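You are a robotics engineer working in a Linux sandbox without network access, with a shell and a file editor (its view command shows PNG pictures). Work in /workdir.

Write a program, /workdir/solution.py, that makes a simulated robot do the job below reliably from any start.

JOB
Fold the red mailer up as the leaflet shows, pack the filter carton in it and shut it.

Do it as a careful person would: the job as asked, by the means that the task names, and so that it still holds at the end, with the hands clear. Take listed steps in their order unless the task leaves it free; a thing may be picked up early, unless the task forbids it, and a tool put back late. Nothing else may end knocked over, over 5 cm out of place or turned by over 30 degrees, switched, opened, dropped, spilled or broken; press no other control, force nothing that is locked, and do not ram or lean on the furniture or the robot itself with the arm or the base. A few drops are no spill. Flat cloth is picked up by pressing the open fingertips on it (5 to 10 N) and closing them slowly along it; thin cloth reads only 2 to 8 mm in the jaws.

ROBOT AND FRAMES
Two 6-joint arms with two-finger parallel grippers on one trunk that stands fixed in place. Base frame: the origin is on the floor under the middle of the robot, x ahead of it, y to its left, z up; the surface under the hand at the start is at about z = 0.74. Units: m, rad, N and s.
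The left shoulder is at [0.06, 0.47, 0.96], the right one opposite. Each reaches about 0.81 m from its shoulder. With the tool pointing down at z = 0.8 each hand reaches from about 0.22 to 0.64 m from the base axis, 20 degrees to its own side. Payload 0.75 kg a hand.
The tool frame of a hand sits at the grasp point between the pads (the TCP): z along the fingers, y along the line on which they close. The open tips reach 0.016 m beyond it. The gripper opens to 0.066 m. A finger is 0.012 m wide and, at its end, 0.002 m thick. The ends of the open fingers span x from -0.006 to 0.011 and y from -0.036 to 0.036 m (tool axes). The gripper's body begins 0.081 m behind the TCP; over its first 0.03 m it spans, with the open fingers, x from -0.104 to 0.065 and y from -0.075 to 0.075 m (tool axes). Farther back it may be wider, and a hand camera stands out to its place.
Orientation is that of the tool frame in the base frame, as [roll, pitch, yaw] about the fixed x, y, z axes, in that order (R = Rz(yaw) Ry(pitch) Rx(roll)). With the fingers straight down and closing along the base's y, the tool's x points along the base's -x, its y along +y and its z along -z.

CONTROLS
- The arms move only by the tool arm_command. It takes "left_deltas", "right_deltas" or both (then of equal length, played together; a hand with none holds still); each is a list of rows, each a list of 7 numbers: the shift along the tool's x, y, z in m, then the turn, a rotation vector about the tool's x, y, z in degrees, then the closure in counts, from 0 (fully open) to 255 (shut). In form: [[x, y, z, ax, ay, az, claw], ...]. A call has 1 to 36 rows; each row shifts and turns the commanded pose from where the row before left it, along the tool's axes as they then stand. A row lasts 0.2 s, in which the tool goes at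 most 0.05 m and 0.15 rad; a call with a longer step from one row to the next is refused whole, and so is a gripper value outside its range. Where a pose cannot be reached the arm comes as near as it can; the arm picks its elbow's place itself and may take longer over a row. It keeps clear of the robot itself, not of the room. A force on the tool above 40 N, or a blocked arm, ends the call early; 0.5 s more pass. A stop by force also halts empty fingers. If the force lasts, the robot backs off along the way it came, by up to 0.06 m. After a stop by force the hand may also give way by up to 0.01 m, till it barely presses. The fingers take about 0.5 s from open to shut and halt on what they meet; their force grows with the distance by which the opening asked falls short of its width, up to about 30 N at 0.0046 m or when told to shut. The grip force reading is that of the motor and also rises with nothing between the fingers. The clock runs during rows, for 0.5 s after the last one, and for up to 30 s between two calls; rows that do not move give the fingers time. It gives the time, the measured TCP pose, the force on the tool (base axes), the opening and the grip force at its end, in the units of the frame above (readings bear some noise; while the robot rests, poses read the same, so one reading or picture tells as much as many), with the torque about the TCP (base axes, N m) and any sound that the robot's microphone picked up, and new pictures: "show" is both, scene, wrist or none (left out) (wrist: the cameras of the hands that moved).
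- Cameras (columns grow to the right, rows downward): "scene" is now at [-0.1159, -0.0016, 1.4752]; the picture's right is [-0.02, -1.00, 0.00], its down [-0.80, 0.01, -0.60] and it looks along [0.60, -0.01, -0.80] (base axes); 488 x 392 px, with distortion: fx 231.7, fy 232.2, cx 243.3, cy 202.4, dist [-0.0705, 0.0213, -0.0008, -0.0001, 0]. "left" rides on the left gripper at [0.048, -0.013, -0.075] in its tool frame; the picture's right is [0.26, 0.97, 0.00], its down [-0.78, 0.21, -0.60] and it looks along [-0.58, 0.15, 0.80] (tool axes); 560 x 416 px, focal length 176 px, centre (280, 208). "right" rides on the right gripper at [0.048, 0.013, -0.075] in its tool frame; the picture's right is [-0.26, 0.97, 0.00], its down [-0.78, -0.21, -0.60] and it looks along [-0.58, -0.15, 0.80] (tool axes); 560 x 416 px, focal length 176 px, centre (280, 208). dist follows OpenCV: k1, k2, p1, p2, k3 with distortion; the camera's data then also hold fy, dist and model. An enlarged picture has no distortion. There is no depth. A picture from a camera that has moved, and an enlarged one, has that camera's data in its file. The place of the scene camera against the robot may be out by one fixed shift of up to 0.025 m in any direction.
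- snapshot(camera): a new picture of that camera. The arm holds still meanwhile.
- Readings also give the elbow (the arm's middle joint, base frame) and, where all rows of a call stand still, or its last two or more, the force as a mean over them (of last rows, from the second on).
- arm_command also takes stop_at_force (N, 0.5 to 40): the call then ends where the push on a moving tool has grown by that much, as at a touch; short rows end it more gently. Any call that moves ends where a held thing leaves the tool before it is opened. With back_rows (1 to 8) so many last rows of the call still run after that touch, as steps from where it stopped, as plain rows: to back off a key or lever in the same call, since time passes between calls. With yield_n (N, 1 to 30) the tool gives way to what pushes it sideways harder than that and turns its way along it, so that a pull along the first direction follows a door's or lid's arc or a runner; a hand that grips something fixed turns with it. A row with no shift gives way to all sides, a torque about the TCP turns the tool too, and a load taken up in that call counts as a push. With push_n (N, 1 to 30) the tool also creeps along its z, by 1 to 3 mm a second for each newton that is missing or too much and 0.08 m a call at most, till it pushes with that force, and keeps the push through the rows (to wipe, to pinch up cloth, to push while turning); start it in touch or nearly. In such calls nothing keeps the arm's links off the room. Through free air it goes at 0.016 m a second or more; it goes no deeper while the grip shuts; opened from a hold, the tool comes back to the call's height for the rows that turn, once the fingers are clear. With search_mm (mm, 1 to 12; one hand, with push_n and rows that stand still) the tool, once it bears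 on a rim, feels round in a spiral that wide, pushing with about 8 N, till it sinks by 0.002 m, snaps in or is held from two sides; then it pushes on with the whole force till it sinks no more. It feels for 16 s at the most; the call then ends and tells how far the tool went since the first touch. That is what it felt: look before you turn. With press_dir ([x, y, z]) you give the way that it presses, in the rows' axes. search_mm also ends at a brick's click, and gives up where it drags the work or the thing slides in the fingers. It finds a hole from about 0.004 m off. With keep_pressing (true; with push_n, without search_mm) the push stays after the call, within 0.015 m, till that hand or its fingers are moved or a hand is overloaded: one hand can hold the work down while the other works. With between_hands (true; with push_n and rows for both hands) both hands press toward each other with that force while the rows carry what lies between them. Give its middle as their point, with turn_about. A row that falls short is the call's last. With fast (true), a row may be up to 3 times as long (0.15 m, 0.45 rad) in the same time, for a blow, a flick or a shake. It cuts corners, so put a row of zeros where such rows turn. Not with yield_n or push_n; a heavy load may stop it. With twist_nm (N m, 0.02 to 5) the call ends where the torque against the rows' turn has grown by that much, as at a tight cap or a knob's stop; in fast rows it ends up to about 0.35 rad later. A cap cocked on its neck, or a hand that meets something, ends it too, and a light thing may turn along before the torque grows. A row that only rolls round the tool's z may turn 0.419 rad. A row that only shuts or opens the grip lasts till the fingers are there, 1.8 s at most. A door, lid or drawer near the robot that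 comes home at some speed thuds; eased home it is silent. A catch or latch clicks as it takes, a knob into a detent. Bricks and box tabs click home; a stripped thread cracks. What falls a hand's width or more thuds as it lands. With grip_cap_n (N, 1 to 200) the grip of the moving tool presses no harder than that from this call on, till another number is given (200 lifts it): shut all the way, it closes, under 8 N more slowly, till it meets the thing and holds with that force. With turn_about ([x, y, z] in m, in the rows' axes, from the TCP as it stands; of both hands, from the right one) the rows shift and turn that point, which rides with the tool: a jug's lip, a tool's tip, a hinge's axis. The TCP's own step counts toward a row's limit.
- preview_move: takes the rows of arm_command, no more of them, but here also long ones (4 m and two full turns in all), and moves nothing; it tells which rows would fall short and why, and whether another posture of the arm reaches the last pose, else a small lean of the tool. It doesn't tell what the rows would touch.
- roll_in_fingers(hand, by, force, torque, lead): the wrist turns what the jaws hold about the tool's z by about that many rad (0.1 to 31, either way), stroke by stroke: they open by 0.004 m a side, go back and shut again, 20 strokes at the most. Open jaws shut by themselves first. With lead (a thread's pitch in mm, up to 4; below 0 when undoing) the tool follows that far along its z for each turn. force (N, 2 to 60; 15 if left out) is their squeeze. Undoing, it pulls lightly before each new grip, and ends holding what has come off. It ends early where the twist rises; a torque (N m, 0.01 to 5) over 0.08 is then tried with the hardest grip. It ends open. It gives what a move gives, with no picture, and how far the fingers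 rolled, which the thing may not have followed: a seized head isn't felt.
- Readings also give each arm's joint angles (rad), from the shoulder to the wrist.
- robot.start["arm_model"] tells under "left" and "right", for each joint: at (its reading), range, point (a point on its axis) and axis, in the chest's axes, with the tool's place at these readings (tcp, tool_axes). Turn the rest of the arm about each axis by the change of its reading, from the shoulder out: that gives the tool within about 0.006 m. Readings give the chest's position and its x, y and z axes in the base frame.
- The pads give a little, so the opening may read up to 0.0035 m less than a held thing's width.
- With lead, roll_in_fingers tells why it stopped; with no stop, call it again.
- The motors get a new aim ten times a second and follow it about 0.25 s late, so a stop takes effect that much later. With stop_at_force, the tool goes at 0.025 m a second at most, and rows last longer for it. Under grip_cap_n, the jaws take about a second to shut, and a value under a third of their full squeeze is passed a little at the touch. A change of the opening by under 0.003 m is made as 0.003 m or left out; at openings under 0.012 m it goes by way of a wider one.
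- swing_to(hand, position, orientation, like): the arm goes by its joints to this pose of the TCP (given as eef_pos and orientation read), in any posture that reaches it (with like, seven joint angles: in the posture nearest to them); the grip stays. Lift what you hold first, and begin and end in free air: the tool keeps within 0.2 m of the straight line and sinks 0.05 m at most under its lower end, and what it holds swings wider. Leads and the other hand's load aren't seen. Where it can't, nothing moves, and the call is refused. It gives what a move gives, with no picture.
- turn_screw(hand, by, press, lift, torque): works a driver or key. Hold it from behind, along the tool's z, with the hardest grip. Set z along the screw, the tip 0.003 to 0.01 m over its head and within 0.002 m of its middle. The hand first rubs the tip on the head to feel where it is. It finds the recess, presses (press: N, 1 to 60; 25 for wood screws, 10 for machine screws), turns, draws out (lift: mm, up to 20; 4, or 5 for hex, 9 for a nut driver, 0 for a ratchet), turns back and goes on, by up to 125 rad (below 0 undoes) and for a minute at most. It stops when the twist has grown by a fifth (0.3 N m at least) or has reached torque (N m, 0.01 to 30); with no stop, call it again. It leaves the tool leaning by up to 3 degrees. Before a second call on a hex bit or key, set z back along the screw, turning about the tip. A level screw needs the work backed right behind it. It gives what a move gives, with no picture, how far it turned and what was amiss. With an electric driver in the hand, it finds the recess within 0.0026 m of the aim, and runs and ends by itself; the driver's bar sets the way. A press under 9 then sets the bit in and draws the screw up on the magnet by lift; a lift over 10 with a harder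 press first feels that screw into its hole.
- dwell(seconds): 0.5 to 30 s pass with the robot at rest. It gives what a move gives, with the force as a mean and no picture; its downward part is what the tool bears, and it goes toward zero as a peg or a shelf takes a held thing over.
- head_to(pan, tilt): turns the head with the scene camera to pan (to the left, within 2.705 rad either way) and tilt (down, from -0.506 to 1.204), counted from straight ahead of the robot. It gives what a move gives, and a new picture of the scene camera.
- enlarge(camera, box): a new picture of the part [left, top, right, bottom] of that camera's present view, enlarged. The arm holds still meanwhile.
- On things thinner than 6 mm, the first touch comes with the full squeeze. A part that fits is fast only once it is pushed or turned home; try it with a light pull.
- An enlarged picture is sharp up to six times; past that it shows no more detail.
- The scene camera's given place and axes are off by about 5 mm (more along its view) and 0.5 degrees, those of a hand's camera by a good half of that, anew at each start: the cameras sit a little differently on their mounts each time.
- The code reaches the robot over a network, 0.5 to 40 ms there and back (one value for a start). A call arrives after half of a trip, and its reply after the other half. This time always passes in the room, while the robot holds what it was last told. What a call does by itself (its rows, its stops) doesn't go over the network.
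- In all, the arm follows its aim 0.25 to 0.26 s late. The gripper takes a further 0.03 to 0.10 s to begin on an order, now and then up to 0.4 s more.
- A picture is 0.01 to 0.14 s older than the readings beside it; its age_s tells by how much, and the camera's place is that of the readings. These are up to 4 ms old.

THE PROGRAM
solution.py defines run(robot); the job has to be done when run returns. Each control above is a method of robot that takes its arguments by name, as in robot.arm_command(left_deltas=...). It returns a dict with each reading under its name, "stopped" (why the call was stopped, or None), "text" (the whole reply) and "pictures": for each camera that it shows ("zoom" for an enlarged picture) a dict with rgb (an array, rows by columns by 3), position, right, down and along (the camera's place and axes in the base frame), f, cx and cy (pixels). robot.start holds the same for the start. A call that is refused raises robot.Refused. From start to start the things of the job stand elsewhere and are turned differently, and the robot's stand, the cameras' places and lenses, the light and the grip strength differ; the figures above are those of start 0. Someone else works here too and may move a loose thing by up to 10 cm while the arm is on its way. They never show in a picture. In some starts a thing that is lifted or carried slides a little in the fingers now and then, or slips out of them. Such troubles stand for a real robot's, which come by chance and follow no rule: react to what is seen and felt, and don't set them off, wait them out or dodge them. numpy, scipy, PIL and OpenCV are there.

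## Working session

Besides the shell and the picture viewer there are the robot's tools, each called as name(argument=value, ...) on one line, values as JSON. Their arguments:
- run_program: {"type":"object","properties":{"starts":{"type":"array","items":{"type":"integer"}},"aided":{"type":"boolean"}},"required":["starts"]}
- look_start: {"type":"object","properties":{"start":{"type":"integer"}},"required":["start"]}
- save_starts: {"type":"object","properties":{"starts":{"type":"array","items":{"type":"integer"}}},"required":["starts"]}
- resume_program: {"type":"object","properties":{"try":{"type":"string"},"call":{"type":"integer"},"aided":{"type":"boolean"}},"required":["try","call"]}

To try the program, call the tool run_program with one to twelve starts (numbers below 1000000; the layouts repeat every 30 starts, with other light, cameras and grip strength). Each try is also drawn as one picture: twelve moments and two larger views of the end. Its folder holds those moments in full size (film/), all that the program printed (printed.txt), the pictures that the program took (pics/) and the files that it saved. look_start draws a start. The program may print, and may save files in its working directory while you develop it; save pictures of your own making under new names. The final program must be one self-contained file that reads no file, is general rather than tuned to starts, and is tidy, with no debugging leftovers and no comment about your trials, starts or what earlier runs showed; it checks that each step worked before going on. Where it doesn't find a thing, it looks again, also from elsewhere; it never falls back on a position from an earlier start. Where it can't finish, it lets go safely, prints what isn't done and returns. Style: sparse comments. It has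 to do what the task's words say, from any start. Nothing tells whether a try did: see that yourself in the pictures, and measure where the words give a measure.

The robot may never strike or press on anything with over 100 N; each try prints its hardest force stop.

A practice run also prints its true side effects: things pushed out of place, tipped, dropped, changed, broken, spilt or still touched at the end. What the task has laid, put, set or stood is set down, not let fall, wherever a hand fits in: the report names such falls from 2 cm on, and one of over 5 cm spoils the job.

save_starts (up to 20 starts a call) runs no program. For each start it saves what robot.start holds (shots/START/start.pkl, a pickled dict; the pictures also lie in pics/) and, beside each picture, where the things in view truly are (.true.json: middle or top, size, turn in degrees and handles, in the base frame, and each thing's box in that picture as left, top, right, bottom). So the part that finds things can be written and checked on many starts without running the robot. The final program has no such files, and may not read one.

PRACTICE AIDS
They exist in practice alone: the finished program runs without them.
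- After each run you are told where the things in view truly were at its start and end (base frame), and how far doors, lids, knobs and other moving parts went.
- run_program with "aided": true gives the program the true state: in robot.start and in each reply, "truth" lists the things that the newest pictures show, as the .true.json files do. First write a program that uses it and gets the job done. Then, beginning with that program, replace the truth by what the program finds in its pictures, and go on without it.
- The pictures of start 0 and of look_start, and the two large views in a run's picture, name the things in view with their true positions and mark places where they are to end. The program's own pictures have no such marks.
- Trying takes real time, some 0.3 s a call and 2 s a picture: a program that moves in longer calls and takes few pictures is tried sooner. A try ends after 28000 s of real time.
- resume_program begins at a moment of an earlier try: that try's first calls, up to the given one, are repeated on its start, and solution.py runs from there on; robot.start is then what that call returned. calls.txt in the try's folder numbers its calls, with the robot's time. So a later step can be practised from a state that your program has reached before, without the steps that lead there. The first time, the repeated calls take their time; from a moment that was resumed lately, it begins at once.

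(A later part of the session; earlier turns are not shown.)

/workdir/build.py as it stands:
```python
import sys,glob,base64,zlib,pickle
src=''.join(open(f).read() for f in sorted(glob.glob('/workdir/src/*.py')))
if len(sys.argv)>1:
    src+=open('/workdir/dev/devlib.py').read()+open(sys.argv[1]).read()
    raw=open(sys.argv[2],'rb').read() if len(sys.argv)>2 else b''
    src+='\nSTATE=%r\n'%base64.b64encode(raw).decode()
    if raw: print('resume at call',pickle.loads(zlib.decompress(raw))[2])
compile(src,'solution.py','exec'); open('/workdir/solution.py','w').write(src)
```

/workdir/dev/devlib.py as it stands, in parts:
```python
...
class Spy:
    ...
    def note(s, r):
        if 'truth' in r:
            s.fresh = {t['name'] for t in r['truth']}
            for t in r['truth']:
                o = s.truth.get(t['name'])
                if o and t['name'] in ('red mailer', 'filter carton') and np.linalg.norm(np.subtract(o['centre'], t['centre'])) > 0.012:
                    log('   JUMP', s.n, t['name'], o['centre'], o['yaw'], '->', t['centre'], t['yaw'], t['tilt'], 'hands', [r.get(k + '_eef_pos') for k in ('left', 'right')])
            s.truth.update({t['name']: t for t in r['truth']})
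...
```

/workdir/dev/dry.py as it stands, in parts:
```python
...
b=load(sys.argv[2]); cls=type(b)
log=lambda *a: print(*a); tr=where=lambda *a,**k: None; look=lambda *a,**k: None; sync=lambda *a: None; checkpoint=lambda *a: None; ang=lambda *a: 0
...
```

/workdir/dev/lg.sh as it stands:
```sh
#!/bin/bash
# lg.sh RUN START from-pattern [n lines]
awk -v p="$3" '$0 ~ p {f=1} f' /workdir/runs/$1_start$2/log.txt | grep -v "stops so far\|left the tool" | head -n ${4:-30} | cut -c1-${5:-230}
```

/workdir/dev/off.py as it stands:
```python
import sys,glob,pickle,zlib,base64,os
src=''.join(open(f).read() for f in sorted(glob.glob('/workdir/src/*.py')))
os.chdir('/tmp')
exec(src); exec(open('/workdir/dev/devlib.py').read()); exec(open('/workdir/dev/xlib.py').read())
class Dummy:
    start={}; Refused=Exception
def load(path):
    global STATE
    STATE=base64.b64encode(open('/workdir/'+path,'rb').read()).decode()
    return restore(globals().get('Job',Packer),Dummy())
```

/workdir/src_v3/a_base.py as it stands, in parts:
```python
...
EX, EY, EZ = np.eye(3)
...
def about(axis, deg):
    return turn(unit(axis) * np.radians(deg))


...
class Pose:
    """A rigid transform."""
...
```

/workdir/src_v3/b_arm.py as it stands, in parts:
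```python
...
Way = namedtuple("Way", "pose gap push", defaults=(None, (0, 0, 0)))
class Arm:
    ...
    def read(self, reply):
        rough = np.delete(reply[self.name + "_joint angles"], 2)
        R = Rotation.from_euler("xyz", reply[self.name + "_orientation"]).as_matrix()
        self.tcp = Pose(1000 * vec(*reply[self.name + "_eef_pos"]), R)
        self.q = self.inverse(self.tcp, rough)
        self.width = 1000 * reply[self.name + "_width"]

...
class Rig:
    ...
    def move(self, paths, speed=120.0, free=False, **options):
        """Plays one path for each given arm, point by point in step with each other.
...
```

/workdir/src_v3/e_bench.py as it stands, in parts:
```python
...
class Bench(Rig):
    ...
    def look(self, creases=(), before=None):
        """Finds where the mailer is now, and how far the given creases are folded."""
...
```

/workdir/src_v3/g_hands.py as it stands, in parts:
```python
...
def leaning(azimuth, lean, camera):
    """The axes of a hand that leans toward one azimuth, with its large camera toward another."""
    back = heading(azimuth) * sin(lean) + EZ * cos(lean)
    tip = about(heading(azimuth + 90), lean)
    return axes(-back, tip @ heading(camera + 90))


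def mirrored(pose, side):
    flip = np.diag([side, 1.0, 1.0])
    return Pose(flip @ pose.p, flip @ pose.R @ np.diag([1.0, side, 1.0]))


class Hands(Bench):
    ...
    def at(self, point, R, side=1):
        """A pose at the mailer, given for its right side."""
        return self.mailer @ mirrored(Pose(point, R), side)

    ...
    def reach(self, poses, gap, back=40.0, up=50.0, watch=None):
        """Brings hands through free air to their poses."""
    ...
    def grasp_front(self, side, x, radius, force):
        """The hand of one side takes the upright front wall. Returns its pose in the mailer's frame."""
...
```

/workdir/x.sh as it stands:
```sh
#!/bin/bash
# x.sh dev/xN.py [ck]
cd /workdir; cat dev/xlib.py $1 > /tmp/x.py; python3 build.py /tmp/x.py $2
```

```bash
cd /workdir && grep -H "\] lifted" runs/054_start*/log.txt | cut -c15-200; echo;  grep -H "\] gripped [lr] \[.4[4-9]\|\] gripped [lr] \[.5[0-9]" runs/054_start*/log.txt | cut -c15-200 | head -24; python3 - <<'E'
import pickle,zlib
d=pickle.loads(zlib.decompress(open('runs/054_start0/ck_c259.pkl','rb').read()))
print(list(d[0]['reply'].keys())); print(d[0]['reply']['text'][:1500])
E
```

```text
0/log.txt:[233] lifted r [ 51.8 -52.   34.7] err[-0.5  2.4 -2.1] rot[ 0.1 -0.3 -0.1] F[-5.7  4.  -2.8] w2.0 | d[4.1 1.2] 0 z8 t3 Router=2
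0/log.txt:[264] lifted l [-50.6 -51.8  36.6] err[ 1.6  0.3 -0.3] rot[ 0.1  0.5 -0. ] F[ 5.1  4.2 -2.7] w2.0 | d[-1.9 -0.4] 0 z9 t3 front=89
12/log.txt:[226] lifted r [ 53.2 -53.8  34.6] err[ 0.9  0.6 -2.2] rot[ 0.1 -0.2  0.1] F[-5.2  3.7 -2.3] w1.7 | d[3.3 0.1] -0 z7 t3 Router=3
12/log.txt:[257] lifted l [-53.3 -52.7  35.1] err[-1.  -0.5 -1.8] rot[0.  0.2 0. ] F[ 3.5  2.6 -2.5] w2.0 | d[-6.9  1. ] -1 z7 t3 
13/log.txt:[258] lifted r [ 53.1 -54.7  35.7] err[ 0.9 -0.1 -1. ] rot[-0.1 -0.2  0. ] F[-5.5  4.  -1.8] w2.0 | d[ 2.6 -2.8] 1 z8 t4 Router=2
13/log.txt:[288] lifted l [-53.7 -52.4  34.9] err[-1.4 -0.1 -2.1] rot[0.1 0.5 0. ] F[ 5.3  3.8 -3. ] w3.2 | d[-4.4 -1.2] 0 z3 t1 
18/log.txt:[228] lifted r [ 52.1 -53.2  37. ] err[-0.2  0.8  0.2] rot[ 0.  -0.1  0.1] F[-5.3  4.5 -2. ] w1.9 | d[ 3.6 -0.7] 0 z9 t4 Router=2
18/log.txt:[258] lifted l [-52.8 -51.4  34.9] err[-0.5  0.8 -2. ] rot[-0.1  0.2 -0.1] F[ 5.1  3.2 -2.5] w1.9 | d[-4.8  0.4] -0 z7 t3 
23/log.txt:[257] lifted r [ 52.8 -54.   35.4] err[ 0.5  0.5 -1.4] rot[ 0.1 -0.3  0.1] F[-4.9  3.3 -2.4] w1.9 | d[ 3.4 -1.3] 1 z8 t3 back=84 Router=2
23/log.txt:[286] lifted l [-52.9 -51.1  35.4] err[-0.6  1.2 -1.5] rot[0.1 0.4 0.4] F[ 4.4  4.3 -2.3] w1.9 | d[-4.1  0.7] 1 z8 t3 
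25/log.txt:[233] lifted r [ 53.  -54.6  35.1] err[ 0.7 -0.3 -1.6] rot[-0.1 -0.  -0.2] F[-4.9  2.4 -3.2] w2.0 | d[ 2.8 -1.7] -1 z8 t4 Router=3
25/log.txt:[262] lifted l [-53.1 -52.3  34.8] err[-0.8 -0.1 -2.1] rot[-0.1  0.3  0. ] F[ 4.6  3.3 -2.7] w2.0 | d[-2.9 -0.4] -0 z8 t4 front=89
3/log.txt:[225] lifted r [ 52.8 -54.6  36.5] err[ 0.5 -0.3 -0.3] rot[ 0.1 -0.1  0. ] F[-4.1  2.9 -2.4] w1.9 | d[ 3.9 -0.9] -0 z9 t4 back=84 Router=2
3/log.txt:[255] lifted l [-54.4 -52.5  34.8] err[-2.1 -0.6 -2.2] rot[0.1 0.6 0.2] F[ 5.4  3.8 -2.9] w1.9 | d[-5.5  0.4] 1 z6 t3 
4/log.txt:[226] lifted r [ 51.8 -54.3  36.2] err[-0.5 -0.1 -0.6] rot[-0.  -0.1  0.4] F[-5.1  3.3 -2.1] w1.9 | d[ 4.1 -1.8] -0 z8 t4 Router=3
4/log.txt:[255] lifted l [-52.7 -49.6  36.3] err[-0.5  2.3 -0.6] rot[0.1 0.3 0.3] F[ 4.2  3.8 -2.4] w1.9 | d[-2.2  1.5] -1 z9 t3 front=89
7/log.txt:[225] lifted r [ 53.  -54.3  35.1] err[ 0.7  0.5 -1.6] rot[-0.1 -0.1 -0.1] F[-4.5  3.5 -2.5] w2.0 | d[ 2.8 -0. ] 1 z7 t3 Router=3
7/log.txt:[253] lifted l [-53.4 -52.   35.1] err[-1.1  0.1 -1.8] rot[-0.3  0.2  0.1] F[ 4.3  3.1 -3. ] w1.9 | d[-5.  -0.1] 0 z8 t3 front=89
9/log.txt:[226] lifted r [ 52.7 -53.2  36.6] err[ 0.4  1.3 -0.2] rot[ 0.  -0.2  0.1] F[-5.7  3.  -2.9] w2.0 | d[ 3.6 -0.7] 0 z9 t4 Router=2
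9/log.txt:[257] lifted l [-53.1 -53.   34.6] err[-0.8 -0.8 -2.3] rot[ 0.1  0.6 -0.1] F[ 3.9  4.1 -3.2] w2.0 | d[-3.7 -2.3] 0 z7 t3 

0/log.txt:[232] gripped r [ 46.5 -52.3  31.1] err[-3.5  2.1 -0.1] rot[0.4 0.5 0.1] F[ 2.1 -2.2  1.9] w2.0 | d[0.1 0.2] 0 z1 t0 front=86 back=84
0/log.txt:[263] gripped l [-46.  -51.8  32.2] err[4.  0.4 0.9] rot[ 0.2 -0.4 -0.2] F[-1.1 -0.4  0.9] w2.0 | d[ 0.1 -0.4] 0 z2 t0 
12/log.txt:[225] gripped r [ 47.5 -53.8  31.9] err[-2.5  0.5  0.7] rot[0.  0.3 0.2] F[ 0.9 -0.9  2.2] w1.7 | d[-0.7  0.1] -0 z2 t0 front=86 back=83
12/log.txt:[256] gripped l [-45.7 -50.5  32.1] err[4.3 1.7 0.8] rot[ 0.2 -0.6 -0.1] F[-0.4 -0.4  1.2] w2.0 | d[0.1 3. ] -1 z2 t0 
13/log.txt:[257] gripped r [ 47.5 -55.2  31.7] err[-2.5 -0.6  0.5] rot[0.  0.4 0.1] F[ 2.8 -2.2  2.1] w2.0 | d[-1.4 -2.7] 1 z2 t0 front=86 back=84
13/log.txt:[287] gripped l [-49.1 -52.2  32.3] err[0.9 0.1 0.9] rot[ 0.4 -0.2 -0.4] F[-2.8 -1.9  0.5] w2.0 | d[ 0.7 -0.3] 0 z2 t0 
18/log.txt:[227] gripped r [ 45.8 -52.2  31. ] err[-4.2  1.8 -0.2] rot[0.4 0.6 0. ] F[-1.7  1.6  3.1] w2.2 | d[-0.4  1.3] 0 z2 t0 front=86 back=83
18/log.txt:[257] gripped l [-46.3 -51.1  31.9] err[3.7 1.1 0.6] rot[ 0.3 -0.7 -0.1] F[-2.8 -2.3  1.8] w1.9 | d[0.2 1.4] -0 z2 t0 front=89
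23/log.txt:[256] gripped r [ 47.1 -55.2  31.6] err[-2.9 -0.7  0.4] rot[-0.   0.3  0.3] F[ 2.8 -2.4  2. ] w1.9 | d[-0.6 -2.4] 1 z2 t0 front=86
23/log.txt:[285] gripped l [-48.  -51.3  31.3] err[ 2.  1. -0.] rot[ 0.2 -0.2 -0.1] F[-3.9 -1.7  1.2] w1.9 | d[-0.1 -0.2] -0 z2 t0 
25/log.txt:[232] gripped r [ 48.5 -53.5  32. ] err[-1.5  0.8  0.7] rot[ 0.1  0.1 -0.1] F[ 2.8 -2.   1.3] w2.0 | d[-0.2  0.3] -1 z2 t0 front=87 back=83
25/log.txt:[261] gripped l [-47.2 -51.2  32.2] err[2.8 1.  0.9] rot[ 0.1 -0.3  0. ] F[-2.8 -2.2  1.3] w2.0 | d[1.1 0.5] -0 z2 t0 
3/log.txt:[224] gripped r [ 46.6 -54.7  32. ] err[-3.4 -0.4  0.7] rot[0.1 0.3 0.3] F[ 2.4 -0.8  3.4] w1.9 | d[-0.1 -1.8] -0 z2 t0 front=87
3/log.txt:[254] gripped l [-48.3 -50.9  32.9] err[1.7 1.  1.5] rot[ 0.4 -0.2 -0.1] F[-3.9 -3.3  1. ] w1.9 | d[-0.5  2.4] 1 z2 t0 
4/log.txt:[225] gripped r [ 45.8 -54.1  32.6] err[-4.2  0.1  1.4] rot[0.2 0.4 0.2] F[0.1 0.2 1.8] w1.9 | d[ 0.1 -0.7] -1 z2 t0 front=87 back=83
4/log.txt:[254] gripped l [-46.8 -51.   31.8] err[3.2 1.  0.5] rot[ 0.1 -0.3 -0.2] F[-2.9 -2.7  0.5] w1.9 | d[1.8 0.5] -1 z2 t0 
7/log.txt:[224] gripped r [ 46.6 -54.3  32.3] err[-3.4  0.5  1.2] rot[0.4 0.6 0.3] F[ 2.5 -1.7  2. ] w2.2 | d[-1.2 -0.1] 1 z2 t0 front=85 back=82
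7/log.txt:[252] gripped l [-47.2 -51.8  31.8] err[2.8 0.3 0.5] rot[ 0.5 -0.5  0.1] F[ 0.  -0.2  1.2] w1.9 | d[-0.   0.9] 0 z2 t0 
9/log.txt:[225] gripped r [ 47.2 -54.8  30.6] err[-2.8 -0.2 -0.6] rot[-0.   0.4  0.4] F[ 1.6 -1.   2.6] w2.0 | d[-0.4 -2.7] 0 z1 t0 front=86 back=84
9/log.txt:[256] gripped l [-48.  -52.   32.3] err[2.  0.2 1. ] rot[ 0.4 -0.1 -0.3] F[-3.3 -3.8  0.8] w2.0 | d[-0.7 -1.3] 0 z2 t0 
['stopped', 'text', 'time_s', 'left_eef_pos', 'left_orientation', 'left_force', 'left_wrist_torque', 'left_width', 'left_gripper_force', 'left_joint angles', 'left_elbow', 'right_eef_pos', 'right_orientation', 'right_force', 'right_wrist_torque', 'right_width', 'right_gripper_force', 'right_joint angles', 'right_elbow', "left joints allow a turn about the tool's z of", 'chest position', 'chest axes', 'head pan, tilt']
time_s: 616.0
left_eef_pos: [0.2952, 0.3015, 0.9591]
left_orientation: [-3.112, 0.01, -3.12]
left_force: [3.7, -2.4, 0.6]
left_wrist_torque: [-0.1, -0.01, -0.01]
left_width: 0.026
left_gripper_force: 0.1
left_joint angles: [0.609, -0.183, 0.0, 2.119, 0.019, 1.18, 0.621]
left_elbow: [0.063, 0.4681, 1.266]
right_eef_pos: [0.2972, -0.2986, 0.9544]
right_orientation: [-3.109, 0.007, -3.1]
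right_force: [1.3, -0.6, -0.2]
right_wrist_torque: [-0.01, -0.04, -0.03]
right_width: 0.0299
right_gripper_force: 0.0
right_joint angles: [0.648, -0.141, 0.0, 2.093, -0.033, 1.204, 0.616]
right_elbow: [0.0731, -0.4601, 1.265]
left joints allow a turn about the tool's z of: [3.665, -2.443]
chest position: [0.0001, -0.0, 0.9597]
chest axes: [[1.0, 0.0, 0.0], [0.0, 1.0, 0.0], [0.0, 0.0, 1.0]]
head pan, tilt: [0.0, 0.979]
```

```bash
cd /workdir && for s in 0 2 3 4 5 7 9 12 13 18 23 25; do echo "$s: front=$(grep -c '== to fold the front' runs/054_start$s/log.txt) tuck=$(grep -c '== to get under' runs/054_start$s/log.txt) back=$(grep -c '== to fold the back' runs/054_start$s/log.txt) ears=$(grep -c '== to fold the ears' runs/054_start$s/log.txt) sq=$(grep -c '== to set the walls' runs/054_start$s/log.txt) pack=$(grep -c '== to pack' runs/054_start$s/log.txt) flaps=$(grep -c "== to fold the lid" runs/054_start$s/log.txt) drags=$(grep -c dragged runs/054_start$s/log.txt) steers=$(grep -c steered runs/054_start$s/log.txt) calib=$(grep -c calibrated runs/054_start$s/log.txt) aside=$(grep -c '== to set the carton' runs/054_start$s/log.txt) minhits=$(grep -o ' h0\.[0-9]* [a-zA-Z|]' runs/054_start$s/log.txt | grep -v ' o' | sort | head -1)"; done; dev/lg.sh 054 3 'stage 7' 70 200
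```

```text
0: front=2 tuck=1 back=1 ears=2 sq=1 pack=0 flaps=0 drags=6 steers=2 calib=2 aside=1 minhits= h0.89 f
2: front=3 tuck=1 back=1 ears=2 sq=1 pack=0 flaps=0 drags=4 steers=2 calib=2 aside=2 minhits= h0.91 f
3: front=2 tuck=1 back=1 ears=2 sq=1 pack=1 flaps=2 drags=4 steers=3 calib=2 aside=1 minhits= h0.89 f
4: front=2 tuck=1 back=1 ears=2 sq=1 pack=1 flaps=2 drags=5 steers=2 calib=2 aside=1 minhits= h0.91 f
5: front=2 tuck=1 back=1 ears=2 sq=1 pack=0 flaps=0 drags=6 steers=2 calib=2 aside=1 minhits= h0.86 f
7: front=2 tuck=1 back=1 ears=2 sq=1 pack=1 flaps=2 drags=5 steers=2 calib=2 aside=1 minhits= h0.91 f
9: front=2 tuck=1 back=1 ears=2 sq=1 pack=2 flaps=0 drags=7 steers=2 calib=2 aside=0 minhits= h0.04 f
12: front=2 tuck=1 back=1 ears=2 sq=1 pack=1 flaps=2 drags=7 steers=2 calib=2 aside=0 minhits= h0.84 L
13: front=3 tuck=1 back=1 ears=2 sq=1 pack=0 flaps=0 drags=8 steers=2 calib=2 aside=1 minhits= h0.85 f
18: front=2 tuck=1 back=1 ears=2 sq=1 pack=1 flaps=2 drags=3 steers=4 calib=2 aside=1 minhits= h0.88 f
23: front=2 tuck=1 back=1 ears=2 sq=1 pack=1 flaps=2 drags=7 steers=3 calib=2 aside=2 minhits= h0.87 R
25: front=2 tuck=1 back=1 ears=2 sq=1 pack=1 flaps=2 drags=6 steers=2 calib=2 aside=1 minhits= h0.87 f
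#### stage 7 pack the carton
[279] carton in the box 0.36 [-39.9 -27.6   2.7] -54  | d[-0.4  0.1] -0 z1 t0 
[279] == to pack the carton  | d[-0.4  0.1] -0 z1 t0 
[281] CARTON [ 524.4 -275.1] -91 s2.09 h0.77 off[ 1.3 -0.4] 0.5
[283] CARTON [ 524.4 -275. ] -91 s0.00 h0.77 off[ 1.3 -0.4] 0.5
[285] took r [289.3 118.   13.9] err[ 1.9 -1.2 -1.1] rot[-0.1 -0.2  0.2] F[ 0.9 -3.8  2.7] w49.0 | d[-0.4  0.1] -0 z1 t0 
   JUMP 286 filter carton [0.512, -0.285, 0.754] -90.0 -> [0.513, -0.285, 0.771] -90.0 0 hands [[0.2897, 0.2958, 0.9555], [0.5173, -0.2875, 0.7859]]
   JUMP 287 filter carton [0.513, -0.285, 0.771] -90.0 -> [0.38, -0.16, 0.769] 0.0 14 hands [[0.2897, 0.2958, 0.9555], [0.3803, -0.1612, 0.7884]]
   JUMP 288 filter carton [0.38, -0.16, 0.769] 0.0 -> [0.379, 0.004, 0.824] 0.0 14 hands [[0.2897, 0.2958, 0.9555], [0.3798, 0.0021, 0.8431]]
[288] over r [  0.3 -15.6  89.6] err[ 0.3 -0.8  0.3] rot[-0.2  0.1 -0.1] F[ 6.4 -3.3 -1.3] w49.0 | d[-0.4  0.1] -0 z1 t0 
   JUMP 289 filter carton [0.379, 0.004, 0.824] 0.0 -> [0.395, 0.007, 0.769] 0.0 14 hands [[0.2897, 0.2958, 0.9554], [0.3951, 0.0045, 0.7877]]
[290] down r [-2.1  1.8 27.7] err[-2.1  0.2  4.4] rot[0.1 0.4 0.1] F[ 9.1 -6.7  7.9] w49.0 | d[-0.4  1.1] -0 z1 t0 lid=-0
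[294] t691 SEEN [403.7  12.2] -90 h0.91 front=89 back=88 tuck=15 Louter=90 Router=90 | off[ 0.1 -0.6] 0.0 
[295] carton in the box 2.07 [-2.5  7.5  2.7] 90  | d[ 0.1 -0.6] 0 z1 t0 lid=-1
== checkpoint 7 at call 295, t=691.4
#### stage 8 fold the lid's flaps in
[295] == to fold the lid's flaps in  | d[ 0.1 -0.6] 0 z1 t0 
[302] tuck held r [ 53.9  52.4 175. ] err[-0.1  0.2 -0.5] rot[-0.5  0.  -0.3] F[ 4.3 -4.7  1. ] w1.9 | d[0.1 0.4] 0 z1 t0 
[303] tuck r [ 53.9  41.5 171.2] err[-0.1 -1.6  0.1] rot[-0.6  0.1 -0.3] F[-0.   1.8 -1.9] w1.9 | d[0.1 0.4] 0 z1 t0 tuck=38
[304] tuck r [ 54.   35.2 160.8] err[ 0.  -0.6  0.9] rot[-0.8  0.   0. ] F[ 1.2 -0.9  3.7] w1.9 | d[0.1 0.4] 0 z1 t0 tuck=74
[305] tuck r [ 53.9  37.6 147.5] err[-0.1  1.4  0.9] rot[-0.5  0.3 -0.1] F[ 6.1 -3.3  4.4] w1.9 | d[0.1 0.4] 0 z1 t0 tuck=112 Rwing=-3
[306] tuck back r [ 53.7  39.3 165.5] err[-0.3  0.9 -0.3] rot[ 0.2  0.  -0.1] F[ 1.4 -0.1 -1. ] w1.9 | d[0.1 0.4] 0 z1 t0 tuck=60 Rwing=-1
[311] peak r [ 53.7  35.6 108.2] err[-0.2 -0.5  0.2] rot[-0.   0.1 -0.2] F[ 3.8 -5.5  1.8] w0.0 | d[0.1 0.4] 0 z1 t0 lid=-5 tuck=57 Rwing=145
[312] dwelt r [ 52.3  36.6 108.4] err[-1.6  0.5  0.4] rot[ 0.1  0.1 -0.3] F[ 2.6 -2.8  0.8] w0.0 | d[0.1 0.4] 0 z1 t0 Rwing=148
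[313] released r [ 92.8  17.7 107.3] err[ 0.3 -0.6 -0.7] rot[-0.3 -0.2 -0.4] F[ 2.5 -4.9  1. ] w0.0 | d[0.1 0.4] 0 z1 t0 lid=-2 Rwing=88
[318] t766 SEEN [398.9  15.4] -90 h0.90 front=90 back=89 tuck=57 Louter=90 Router=90 Rwing=88 | off[-0.7  0.2] -0.2 
[318] == to fold the lid's flaps in  | d[-0.7  0.2] -0 z1 t0 
[326] peak l [-53.9  36.4 108.7] err[0.  0.3 0.7] rot[-0.2 -0.2  0.2] F[-3.8 -4.6  2.2] w0.0 | d[-0.7  0.2] -0 z1 t0 lid=-5 Lwing=144
[327] dwelt l [-52.7  37.4 108.4] err[1.2 1.3 0.4] rot[-0.1 -0.4  0.3] F[-1.7 -2.3  1.5] w0.0 | d[-0.7  0.2] -0 z1 t0 Lwing=147
[328] released l [-92.4  16.7 106.4] err[ 0.1 -1.5 -1.6] rot[-0.2 -0.2  0. ] F[-1.7 -3.8  2. ] w0.0 | d[-0.7  0.2] -0 z1 t0 lid=-1 Lwing=88
[333] t830 SEEN [396.6  13.2] -89 h0.90 front=90 back=89 tuck=57 Louter=90 Lwing=88 Router=90 Rwing=89 | off[-1.  -0.5] 0.3 
== checkpoint 8 at call 333, t=829.7
#### stage 9 shut the lid
[333] == to shut the lid  | d[-1.  -0.5] 0 z1 t0 
[337] lid (2, np.float64(62.641380110110845), 0, 26, 44, 1) r [ -0.   44.  172.7] err[-0.  -0.3  0.7] rot[ 0.  -0.1  0.2] F[-1.2  1.7  3.3] w44.2 | d[-1.   0.5] 0 z1 t0 lid=1 tuck=66
[338] lid (8, 80, 0, 22, 44, 3) r [ -0.1  29.  157.8] err[-0.1 -1.  -0.6] rot[ 0.1 -0.3  0.4] F[-1.5  1.3  2.9] w44.2 | d[-1.   0.5] 0 z1 t0 back=90 lid=6 tuck=84
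[339] lid (16, 100, 0, 18, 44, 4) r [ -0.2  14.9 136.5] err[-0.2 -3.8 -3.3] rot[-0.7 -0.3  0.4] F[ 1.2 -2.3  4.4] w44.2 | d[0.  0.5] 0 z1 t0 back=92 lid=14 tuck=104
[340] lid (16, 100, 0, 18, 34, 4) r [  1.6  14.7 137.8] err[ 1.6  1.  -2. ] rot[-0.  -0.5  0.4] F[-6.1  5.5  2.4] w34.6 | d[ 1.  -0.5] 0 z1 t0 lid=11 tuck=107
[341] lid (24, 112, 0, 15, 34, 4) r [  0.5   8.1 126.3] err[0.5 1.5 0.8] rot[-0.  -0.3 -0. ] F[ 6.8 -4.5  3.4] w34.6 | d[ 0.9 -3.5] -1 z1 t0 lid=16 tuck=119
[342] lid (35, 116, 5, 12, 34, 4) r [  0.3  -1.1 120.1] err[0.3 2.8 7.9] rot[0.6 0.5 0.2] F[-4.5  4.4  3.9] w35.0 | d[ 0.9 -3.5] -1 z1 t0 lid=24 tuck=118
[343] lid (50, 116, 18, 8, 34, 3) r [ -0.8 -16.3 102.8] err[-0.8  0.3  8.1] rot[-0.   0.6 -0.2] F[-4.3  2.   4. ] w35.0 | d[ 0.9 -3.5] -1 z1 t0 lid=40 tuck=119
[344] lid (62, 116, 28, 5, 34, 3) r [ -1.2 -26.3  78. ] err[-1.2 -3.3 -0.8] rot[-0.4  0.3 -0.1] F[-2.1  0.2  3.6] w35.0 | d[0.  0.5] -1 z1 t0 lid=63 tuck=113
[345] lid (71, 114, 34, 5, 34, 3) r [ -0.8 -29.2  64.5] err[-0.8 -2.8 -1.5] rot[-0.8  0.1 -0. ] F[-2.1 -1.   4.2] w35.0 | d[1.1 2.5] -1 z1 t0 lid=73 tuck=110
[346] lid (72, None, 15, 5, 38, 3) r [  2.4 -31.1  69.5] err[ 2.4 -0.5 -4.1] rot[-0.2 -0.3 -0.1] F[ 4.9 -3.4  0.4] w37.9 | d[2.2 4.4] -1 z1 t0 tuck=102
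[347] lid (74, None, 5, 5, 60, 3) r [  1.8 -41.2  70.9] err[ 1.8  1.6 -2.8] rot[ 0.2 -0.1  0.1] F[ 4.8 -2.   2.5] w60.2 | d[2.2 4.4] -1 z1 t0 
[348] lid (82, None, 2, 5, 60, 3) r [  1.8 -42.9  65.6] err[ 1.8  2.3 -0.3] rot[ 0.2 -0.2  0.1] F[ 6.4 -4.4  3.2] w60.0 | d[2.1 3.4] -1 z1 t0 lid=80 tuck=98
[349] lid (92, None, 0, 5, 60, 5) r [  2.7 -44.9  53.7] err[ 2.7  1.3 -1.4] rot[-0.1 -0.1  0.2] F[ 5.9 -4.2  4. ] w60.0 | d[3.1 3.4] -1 z1 t0 lid=91 tuck=88 Lwing=89
[350] dwelt r [  2.5 -44.4  53.7] err[ 2.5  1.8 -1.4] rot[-0.1 -0.   0.1] F[ 2.8 -3.1  5.5] w59.8 | d[2.1 3.4] -1 z1 t0 
[351] off r [  1.5 -44.4  83.6] err[1.5 1.8 1.2] rot[-0.1  0.  -0.2] F[ 0.4 -0.1 -3. ] w60.0 | d[2.1 3.4] -1 z1 t0 
[354] t880 SEEN [400.   10.3] -89 h0.93 front=90 back=91 lid=91 tuck=87 Louter=90 Lwing=88 Router=91 Rwing=89 | off[-0.9  0.1] -0.4 
== checkpoint 9 at call 354, t=880.1
done: calls 354 real 1373
```

```bash
cd /workdir && for s in 4 7 12 18 23 25; do echo "--$s"; grep "\] lid (" runs/054_start$s/log.txt | sed -n '3,9p' | sed 's/ rot\[[^]]*\]//; s/ F\[[^]]*\]//; s/^\[[0-9]*\] lid (\([0-9]*\),[^)]*)/\1/; s/ r \[[^]]*\]//; s/ z1 t0//' | tr '\n' ';' | tr -s ' '; echo; done; for s in 2 23; do dev/lg.sh 054 $s 'stage 1' 16 200 | grep -v dragged; done; grep -H "\] down r \[.*w4[89]" runs/054_start*/log.txt | cut -c15-150 | head -20
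```

```text
--4
16 err[ 1.2 -1. -1.8] w44.1 | d[ 1.8 -1.7] -1 back=91 lid=13 tuck=105;16 err[1.1 0.5 0.2] w33.8 | d[ 1.8 -1.7] -1 lid=12 tuck=104;24 err[0.5 2. 2.1] w34.6 | d[ 1.8 -0.7] -1 lid=17 tuck=115;35 err[0.5 2.2 6.4] w34.6 | d[ 1.8 -0.7] -1 lid=26 tuck=116;50 err[-0.3 0.5 5.6] w35.0 | d[ 1.8 -0.7] -1 lid=43 tuck=117;62 err[-0.6 -2.4 -1.1] w35.0 | d[1.9 2.3] -1 lid=63 tuck=112;71 err[-0.4 -2.4 -1.4] w35.0 | d[1.9 3.3] -1 lid=73 tuck=108;
--7
16 err[ 0.9 -0.9 0.1] w43.5 | d[-0. 0.] 0 back=91 lid=12 tuck=101;16 err[ 1.2 -1.3 0.4] w33.7 | d[-0. 0.] 0 ;24 err[ 1.1 -1.3 3.2] w33.8 | d[-0. -1.] 0 lid=19 tuck=109;35 err[ 0.4 -0.3 6.6] w34.5 | d[-0. -1.] 0 lid=28 tuck=112;50 err[-0.2 -2.5 4.9] w34.7 | d[-0. 0.] 0 lid=45;62 err[-0.9 -3.8 0.8] w34.8 | d[-1.1 4. ] 0 lid=62 tuck=107;71 err[ 0. -3.1 0.7] w34.8 | d[-0.1 5. ] 0 lid=72 tuck=103;
--12
16 err[0.1 0.6 1.5] w44.1 | d[ 0. -0.] -0 lid=13 tuck=100;16 err[0.3 0.9 0.9] w33.9 | d[ 0. -0.] -0 lid=11 tuck=103;24 err[-0.1 2.4 4.4] w34.8 | d[ 0. -0.] -0 back=92 lid=17 tuck=112;35 err[0.2 2.2 7.7] w35.1 | d[ 0. -0.] -0 lid=26 tuck=114;50 err[-0.9 0.7 5.7] w35.1 | d[-1. -0.] -0 lid=43 tuck=117;62 err[-1.2 -3.4 -0.3] w35.1 | d[-0.9 2. ] -0 lid=62 tuck=113;71 err[-0.6 -2.5 -1.4] w35.1 | d[0.1 4. ] -0 lid=73 tuck=108;
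--18
16 err[ 1.2 -0.5 -1. ] w43.7 | d[ 0.9 -1.1] -0 back=91 lid=13 tuck=105;16 err[1.4 0.4 1. ] w33.5 | d[ 0.9 -1.1] -0 lid=12 tuck=103;24 err[ 0.5 -0.7 2.1] w34.1 | d[ 0.9 -1.1] -0 lid=19 tuck=113;35 err[0.6 0.8 7.8] w34.4 | d[ 0.9 -1.1] -0 lid=27;50 err[-1.7 -0.5 6.8] w34.7 | d[-0.1 -0.1] -0 lid=43 tuck=115;62 err[-1. -2.9 -0.6] w34.7 | d[-0.1 3.9] -0 lid=63 tuck=108;71 err[-0.2 -2.8 -1.1] w34.7 | d[0.9 4.9] -0 lid=73 tuck=105;
--23
16 err[1.5 2.1 2.4] w44.2 | d[ 0.1 -1.2] 1 lid=11 tuck=101;16 err[1.5 0.6 0.1] w34.7 | d[ 0.1 -1.2] 1 back=92 tuck=103;24 err[1.4 1.3 1.4] w31.5 | d[ 0.1 -2.2] 1 lid=20 tuck=117;35 err[1.8 2.9 7.3] w32.5 | d[ 1.3 -5.1] -0 lid=24 tuck=122;50 err[-0.2 0.1 7.6] w32.6 | d[-0.7 -5.3] -0 lid=42;62 err[-0.5 -3.4 -1.1] w32.8 | d[ 0.1 -1.2] -0 lid=64 tuck=116;71 err[-0.1 -2.6 -0.8] w32.8 | d[ 0. -0.2] -0 lid=74 tuck=114;
--25
16 err[0.7 1.3 0.6] w44.6 | d[-0.2 -0.7] -0 back=91 lid=12 tuck=103;16 err[ 0.5 0.7 -1.7] w35.0 | d[-0.3 0.3] 1 tuck=104;24 err[-0. 1.9 3.1] w35.3 | d[-0.3 0.3] 1 lid=19 tuck=111;35 err[-0.1 -0.4 5.3] w35.0 | d[-0.3 0.3] 1 lid=30;50 err[-0.8 -2. 3.3] w35.3 | d[-1.3 1.3] 1 lid=47;62 err[-1.2 -2.8 -1.4] w35.3 | d[-1.4 4.3] -0 lid=64 tuck=106;71 err[-0.4 -2.1 -1.5] w35.3 | d[-0.4 5.3] -0 lid=74 tuck=102;
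#### stage 1 make room
[29] CARTON [ 421.3 -259.2] 61 s1.87 h0.78 off[0.1 0.2] -0.2
[29] == to set the carton aside  | d[-0.  0.] 0 z1 t0 
   JUMP 33 red mailer [0.417, -0.071, 0.741] -38.0 -> [0.372, -0.02, 0.742] -37.0 0 hands [[0.3034, 0.3003, 0.9565], [0.3896, 0.0158, 0.7579]]
[35] t82 SEEN [362.8 -10.5] -37 h0.89  | off[-0.2 -0.4] 0.7 
[39] CARTON [ 421.3 -259.2] 61 s1.91 h0.79 off[0.1 0.1] -0.2
   JUMP 40 filter carton [0.428, -0.268, 0.754] 60.0 -> [0.411, -0.268, 0.754] 60.0 0 hands [[0.3209, 0.2961, 0.9548], [0.4301, -0.2689, 0.816]]
[41] CARTON [ 417.4 -259.1] 61 s0.00 h0.78 off[-8.2 16.3] -0.1
   JUMP 42 filter carton [0.406, -0.267, 0.754] 60.0 -> [0.331, -0.265, 0.754] 63.0 0 hands [[0.321, 0.296, 0.9549], [0.4336, -0.2696, 0.7703]]
[43] took r [ 198.2 -165.    12.4] err[ 1.8 -1.7 -2.6] rot[-0.2 -0.1 -0.1] F[0.9 1.7 2.4] w2.3 | d[-0.2 -0.4] 1 z1 t0 
[43] stopped: the carton is not between the fingers  | d[-0.2 -0.4] 1 z1 t0 
[46] t96 SEEN [362.9 -10.7] -37 h0.93  | off[-0.4 -0.3] 0.6 
[48] CARTON [ 324.  -256.2] 64 s1.93 h0.85 off[-0.8 -0.6] 0.1
[48] == to set the carton aside  | d[-0.4 -0.3] 1 z1 t0 
[50] CARTON [ 323.9 -256.1] 64 s0.00 h0.87 off[-0.8 -0.7] 0.1
#### stage 1 make room
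[29] CARTON [ 345.8 -264.5] -49 s1.97 h0.43 off[-0.9 -0. ] -0.5
[29] == to set the carton aside  | d[-0.  0.] -0 z1 t0 
   JUMP 33 red mailer [0.382, -0.057, 0.741] -128.0 -> [0.352, 0.048, 0.741] -128.0 0 hands [[0.3026, 0.3035, 0.9583], [0.3881, 0.0201, 0.7633]]
[35] t84 SEEN [349.7  50. ] -127 h0.87  | off[ 0.7 -1.2] -0.2 
[39] CARTON [ 345.7 -264.3] -49 s2.01 h0.42 off[-0.7 -0.1] -0.4
   JUMP 40 filter carton [0.345, -0.266, 0.754] -50.0 -> [0.331, -0.252, 0.754] -49.0 0 hands [[0.3106, 0.3008, 0.9548], [0.3494, -0.2658, 0.8173]]
[41] CARTON [ 353.  -266.1] -48 s0.00 h0.31 off[-33.   -5.6] 1.1
[41] stopped: the carton was moved  | d[ 0.7 -1.2] -0 z1 t0 
   JUMP 42 filter carton [0.327, -0.247, 0.754] -48.0 -> [0.299, -0.218, 0.754] -47.0 0 hands [[0.3108, 0.3007, 0.9549], [0.3499, -0.2654, 0.8663]]
[44] t94 SEEN [349.7  49.9] -127 h0.89 Rfear=-3 | off[ 0.6 -1.2] -0.2 
[46] CARTON [ 302.8 -213.9] -47 s2.00 h0.45 off[-1.1 -4.7] 0.2
[46] == to set the carton aside  | d[ 0.6 -1.2] -0 z1 t0 
[48] CARTON [ 302.8 -213.8] -46 s0.00 h0.40 off[-1.  -4.8] 0.1
[50] took r [239.7 120.7  13.9] err[ 0.9 -1.1 -1.1] rot[ 0.  -0.2  0.1] F[1.2 0.  3.4] w49.0 | d[ 0.6 -1.2] -0 z1 t0 
0/log.txt:[37] down r [178.9 258.1  13.4] err[ 2.  -0.5 -1.6] rot[-0.1 -0.2  0. ] F[-0.3  0.6  1.7] w49.1 | d[0. 0.] -0 z1 t0 
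12/log.txt:[292] down r [ 0.7  2.4 23.7] err[0.7 0.8 0.4] rot[0.2 0.2 0.1] F[ 6.2 -3.5  3.6] w49.0 | d[-0.5  0.4] 0 z1 t0 lid=-2
13/log.txt:[37] down r [-260.7   95.5   13.5] err[ 0.1  2.2 -1.5] rot[ 0.2 -0.3 -0.1] F[ 0.1 -1.3  2.1] w49.0 | d[ 0. -0.] 0 z1 t0 
18/log.txt:[47] down r [ 216.8 -201.6   13.6] err[-2.7 -1.9 -1.4] rot[-0.2  0.3 -0.2] F[0.7 1.2 2.7] w49.0 | d[-0.2 -0.1] 0 z1 t0 
18/log.txt:[292] down r [-1.4  2.8 27.9] err[-1.4  1.1  4.6] rot[0.3 0.4 0.1] F[ 8.6 -5.9  8.4] w49.0 | d[-1.1  0.2] -0 z1 t0 lid=-1
2/log.txt:[56] down r [ 289.1 -115.9   13.9] err[ 0.6 -2.3 -1.1] rot[-0.2  0.1  0. ] F[1.  1.9 2.9] w49.0 | d[-0.4 -0.3] 1 z1 t0 
23/log.txt:[54] down r [156.3 336.1  14. ] err[ 3.   0.2 -1. ] rot[ 0.  -0.3 -0.2] F[ 3.8 -2.   3.9] w49.0 | d[ 0.6 -1.2] -0 z1 t0 
23/log.txt:[321] down r [-0.5  2.1 24.1] err[-0.5  0.5  0.8] rot[ 0.2  0.2 -0. ] F[ 6.5 -4.5  4.2] w49.0 | d[-0.8 -1.4] 0 z1 t0 lid=-2
25/log.txt:[37] down r [ -69.1 -218.7   14.7] err[-2.  -1.1 -0.3] rot[ 0.   0.2 -0. ] F[-2.8  0.9  4.4] w48.8 | d[0. 0.] -0 z1 t0 
25/log.txt:[298] down r [-1.9  2.8 24.2] err[-1.9  1.2  0.9] rot[ 0.3  0.5 -0.2] F[ 7.6 -3.8  1.7] w48.8 | d[-0.1 -0.3] -0 z1 t0 lid=-2
3/log.txt:[37] down r [217.2 276.7  12.8] err[ 1.6 -0.3 -2.2] rot[-0.1  0.  -0.3] F[-1.4 -0.3  3.2] w49.0 | d[0. 0.] -0 z1 t0 
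3/log.txt:[290] down r [-2.1  1.8 27.7] err[-2.1  0.2  4.4] rot[0.1 0.4 0.1] F[ 9.1 -6.7  7.9] w49.0 | d[-0.4  1.1] -0 z1 t0 lid=-0
4/log.txt:[37] down r [332.5 136.3  13. ] err[ 2.1 -1.1 -2. ] rot[-0.2 -0.1 -0.4] F[ 0.7 -2.   3.6] w49.0 | d[-0.  0.] -0 z1 t0 
4/log.txt:[291] down r [-1.6  1.8 25.1] err[-1.6  0.2  1.8] rot[ 0.   0.4 -0.1] F[ 3.7 -2.7  2.4] w49.0 | d[ 1.4 -1. ] -0 z1 t0 lid=-2
5/log.txt:[37] down r [298.8  63.1  13.4] err[ 0.2 -2.6 -1.6] rot[-0.1 -0.   0.1] F[-0.8  1.7  1.3] w49.1 | d[0. 0.] -0 z1 t0 
7/log.txt:[37] down r [206.3 244.7  15.4] err[ 2.5 -1.   0.4] rot[-0.1  0.   0. ] F[ 1.9 -1.3  4.4] w49.0 | d[-0. -0.] -0 z1 t0 
7/log.txt:[291] down r [-0.1  2.2 24.1] err[-0.1  0.6  0.8] rot[0.1 0.2 0. ] F[ 6.9 -4.8  3.1] w49.0 | d[-1.5 -0.5] 0 z1 t0 lid=-1
```

View /workdir/runs/054_start3/film.png

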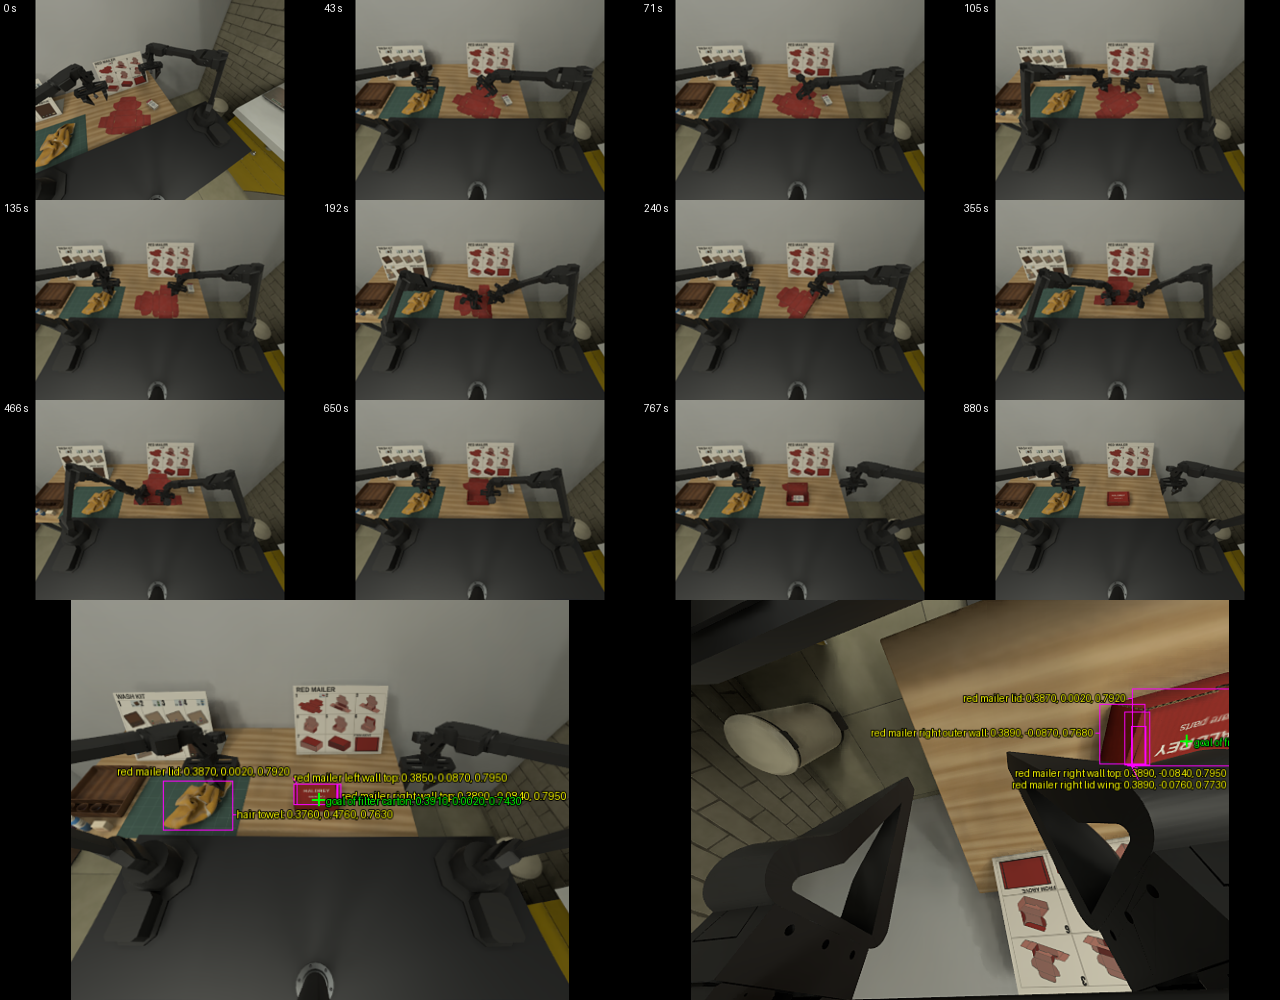

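```bash
cd /workdir && cat dev/dry.py; cat > dev/x2.py <<'E'
def experiment(b):
    side, y = 1, -17.0
    arm, holder = b.right, b.left
    grip = b.grasp_front(-side, 50, 30, 25)
    tipped = mirrored(Pose((-88, 0, 3), about(EY, -4)) @ Pose((88, 0, 0)), side)
    b.move({holder: [Way(b.mailer @ Pose(tipped.p, about(EY, -4 * side)) @ grip)]}, 40)
    b.note("lifted", holder)
    look(b, 'tipped', (60, 0, 20), 200)
    R = leaning(0, 40, -175)
    b.reach({arm: b.at((216, y, 7), R, side)}, 0)
    b.note("reached", arm); log(arm.q, b.reply['right_force'], b.reply['right_wrist_torque'])
    b.robot.snapshot(camera='right')
    try:
        for x in (209, 203, 196):
            b.move({arm: [Way(b.at((x, y, 7), R, side))]}, 40)
            b.note("slid", arm); log(arm.q, b.reply['right_force'], b.reply['right_wrist_torque'])
    except Stopped as e: b.note("stop", arm)
    b.robot.snapshot(camera='right')
    look(b, 'under', (60, 0, 20), 200)
E
./x.sh dev/x2.py runs/054_start0/ck_c259.pkl
```

```text
import sys
exec(open('/workdir/dev/off.py').read())
from scipy.spatial import cKDTree
exec(open('/workdir/'+sys.argv[1]).read())
def cloud(arm): return arm.hull(arm.goal,arm.gap)
def card_dist(b,pts,angles):
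    best=(1e9,None); L=b.mailer.inv()(pts)
    for name,fr in placed(angles).items():
        l=fr.inv()(L); poly=np.array(PANELS[name].corners,np.float32)
        lo,hi=poly.min(0),poly.max(0)
        near=np.linalg.norm(np.c_[np.maximum(0,np.maximum(lo-l[:,:2],l[:,:2]-hi)),l[:,2]],axis=1)
        for i in np.argsort(near)[:25]:
            d=np.hypot(max(0,-cv2.pointPolygonTest(poly,(float(l[i,0]),float(l[i,1])),True)),l[i,2])-CARD/2
            if d<best[0]: best=(d,name)
    return best
b=load(sys.argv[2]); cls=type(b)
log=lambda *a: print(*a); tr=where=lambda *a,**k: None; look=lambda *a,**k: None; sync=lambda *a: None; checkpoint=lambda *a: None; ang=lambda *a: 0
import inspect
def play(self,steps,free,lead=False,**o):
    n=len(next(iter(steps.values()))); hh=1e9; txt=''; st={a:dict(m=9,dq=0,z=1e9,x=1e9,c=(1e9,None),f=(1e9,None)) for a in steps}
    for k in range(n):
        for a,p in steps.items():
            s=st[a]; s['m']=min(s['m'],a.margin(p[k][0]),abs(p[k][0][4])-0.15); s['dq']=max(s['dq'],np.abs(p[k][0]-a.goal).max())
            a.goal=a.q=p[k][0]; a.gap=p[k][1]; a.push=p[k][2]; a.width=max(a.gap,52)
        if k%2==0 or k==n-1:
            C={a:cloud(a) for a in self.arms}
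            hh=min(hh,cKDTree(np.concatenate(C[self.left])).query(np.concatenate(C[self.right]))[0].min())
            for a in steps:
                s=st[a]; body=C[a][1]; s['z']=min(s['z'],body[:,2].min()-TABLE); low=np.concatenate(C[a]); low=low[low[:,2]<TABLE+60]
                if len(low): s['x']=min(s['x'],low[:,0].min())
                s['c']=min(s['c'],card_dist(self,body,self.angles),key=lambda v:v[0]); s['f']=min(s['f'],card_dist(self,C[a][0],self.angles),key=lambda v:v[0])
    who='/'.join(f.function for f in inspect.stack()[2:4][::-1])
    for a,s in st.items():
        txt+=f" | {a.name[0]} m={s['m']:.2f}{'!!' if s['m']<.12 else ''} dq={s['dq']:.2f}{'!!' if s['dq']>.35 else ''} z={s['z']:.0f} x={min(s['x'],999):.0f} body={s['c'][0]:.0f}{short(s['c'][1])} fing={s['f'][0]:.0f}{short(s['f'][1])} q={np.round(a.goal[3:],1)}"
    if len(sys.argv)<4 or '!!' in txt or hh<15: print(f"{who[-22:]:22} n={n} hh={hh:.0f}{txt}")
    self.reply={'left_gripper_force':0,'right_gripper_force':0}
cls.play=play; b.robot.__dict__['Refused']=Exception; b.robot.__dict__['dwell']=lambda **k: None; cls.take=lambda s,r: r; DRY=True
experiment(b)
resume at call 259
```

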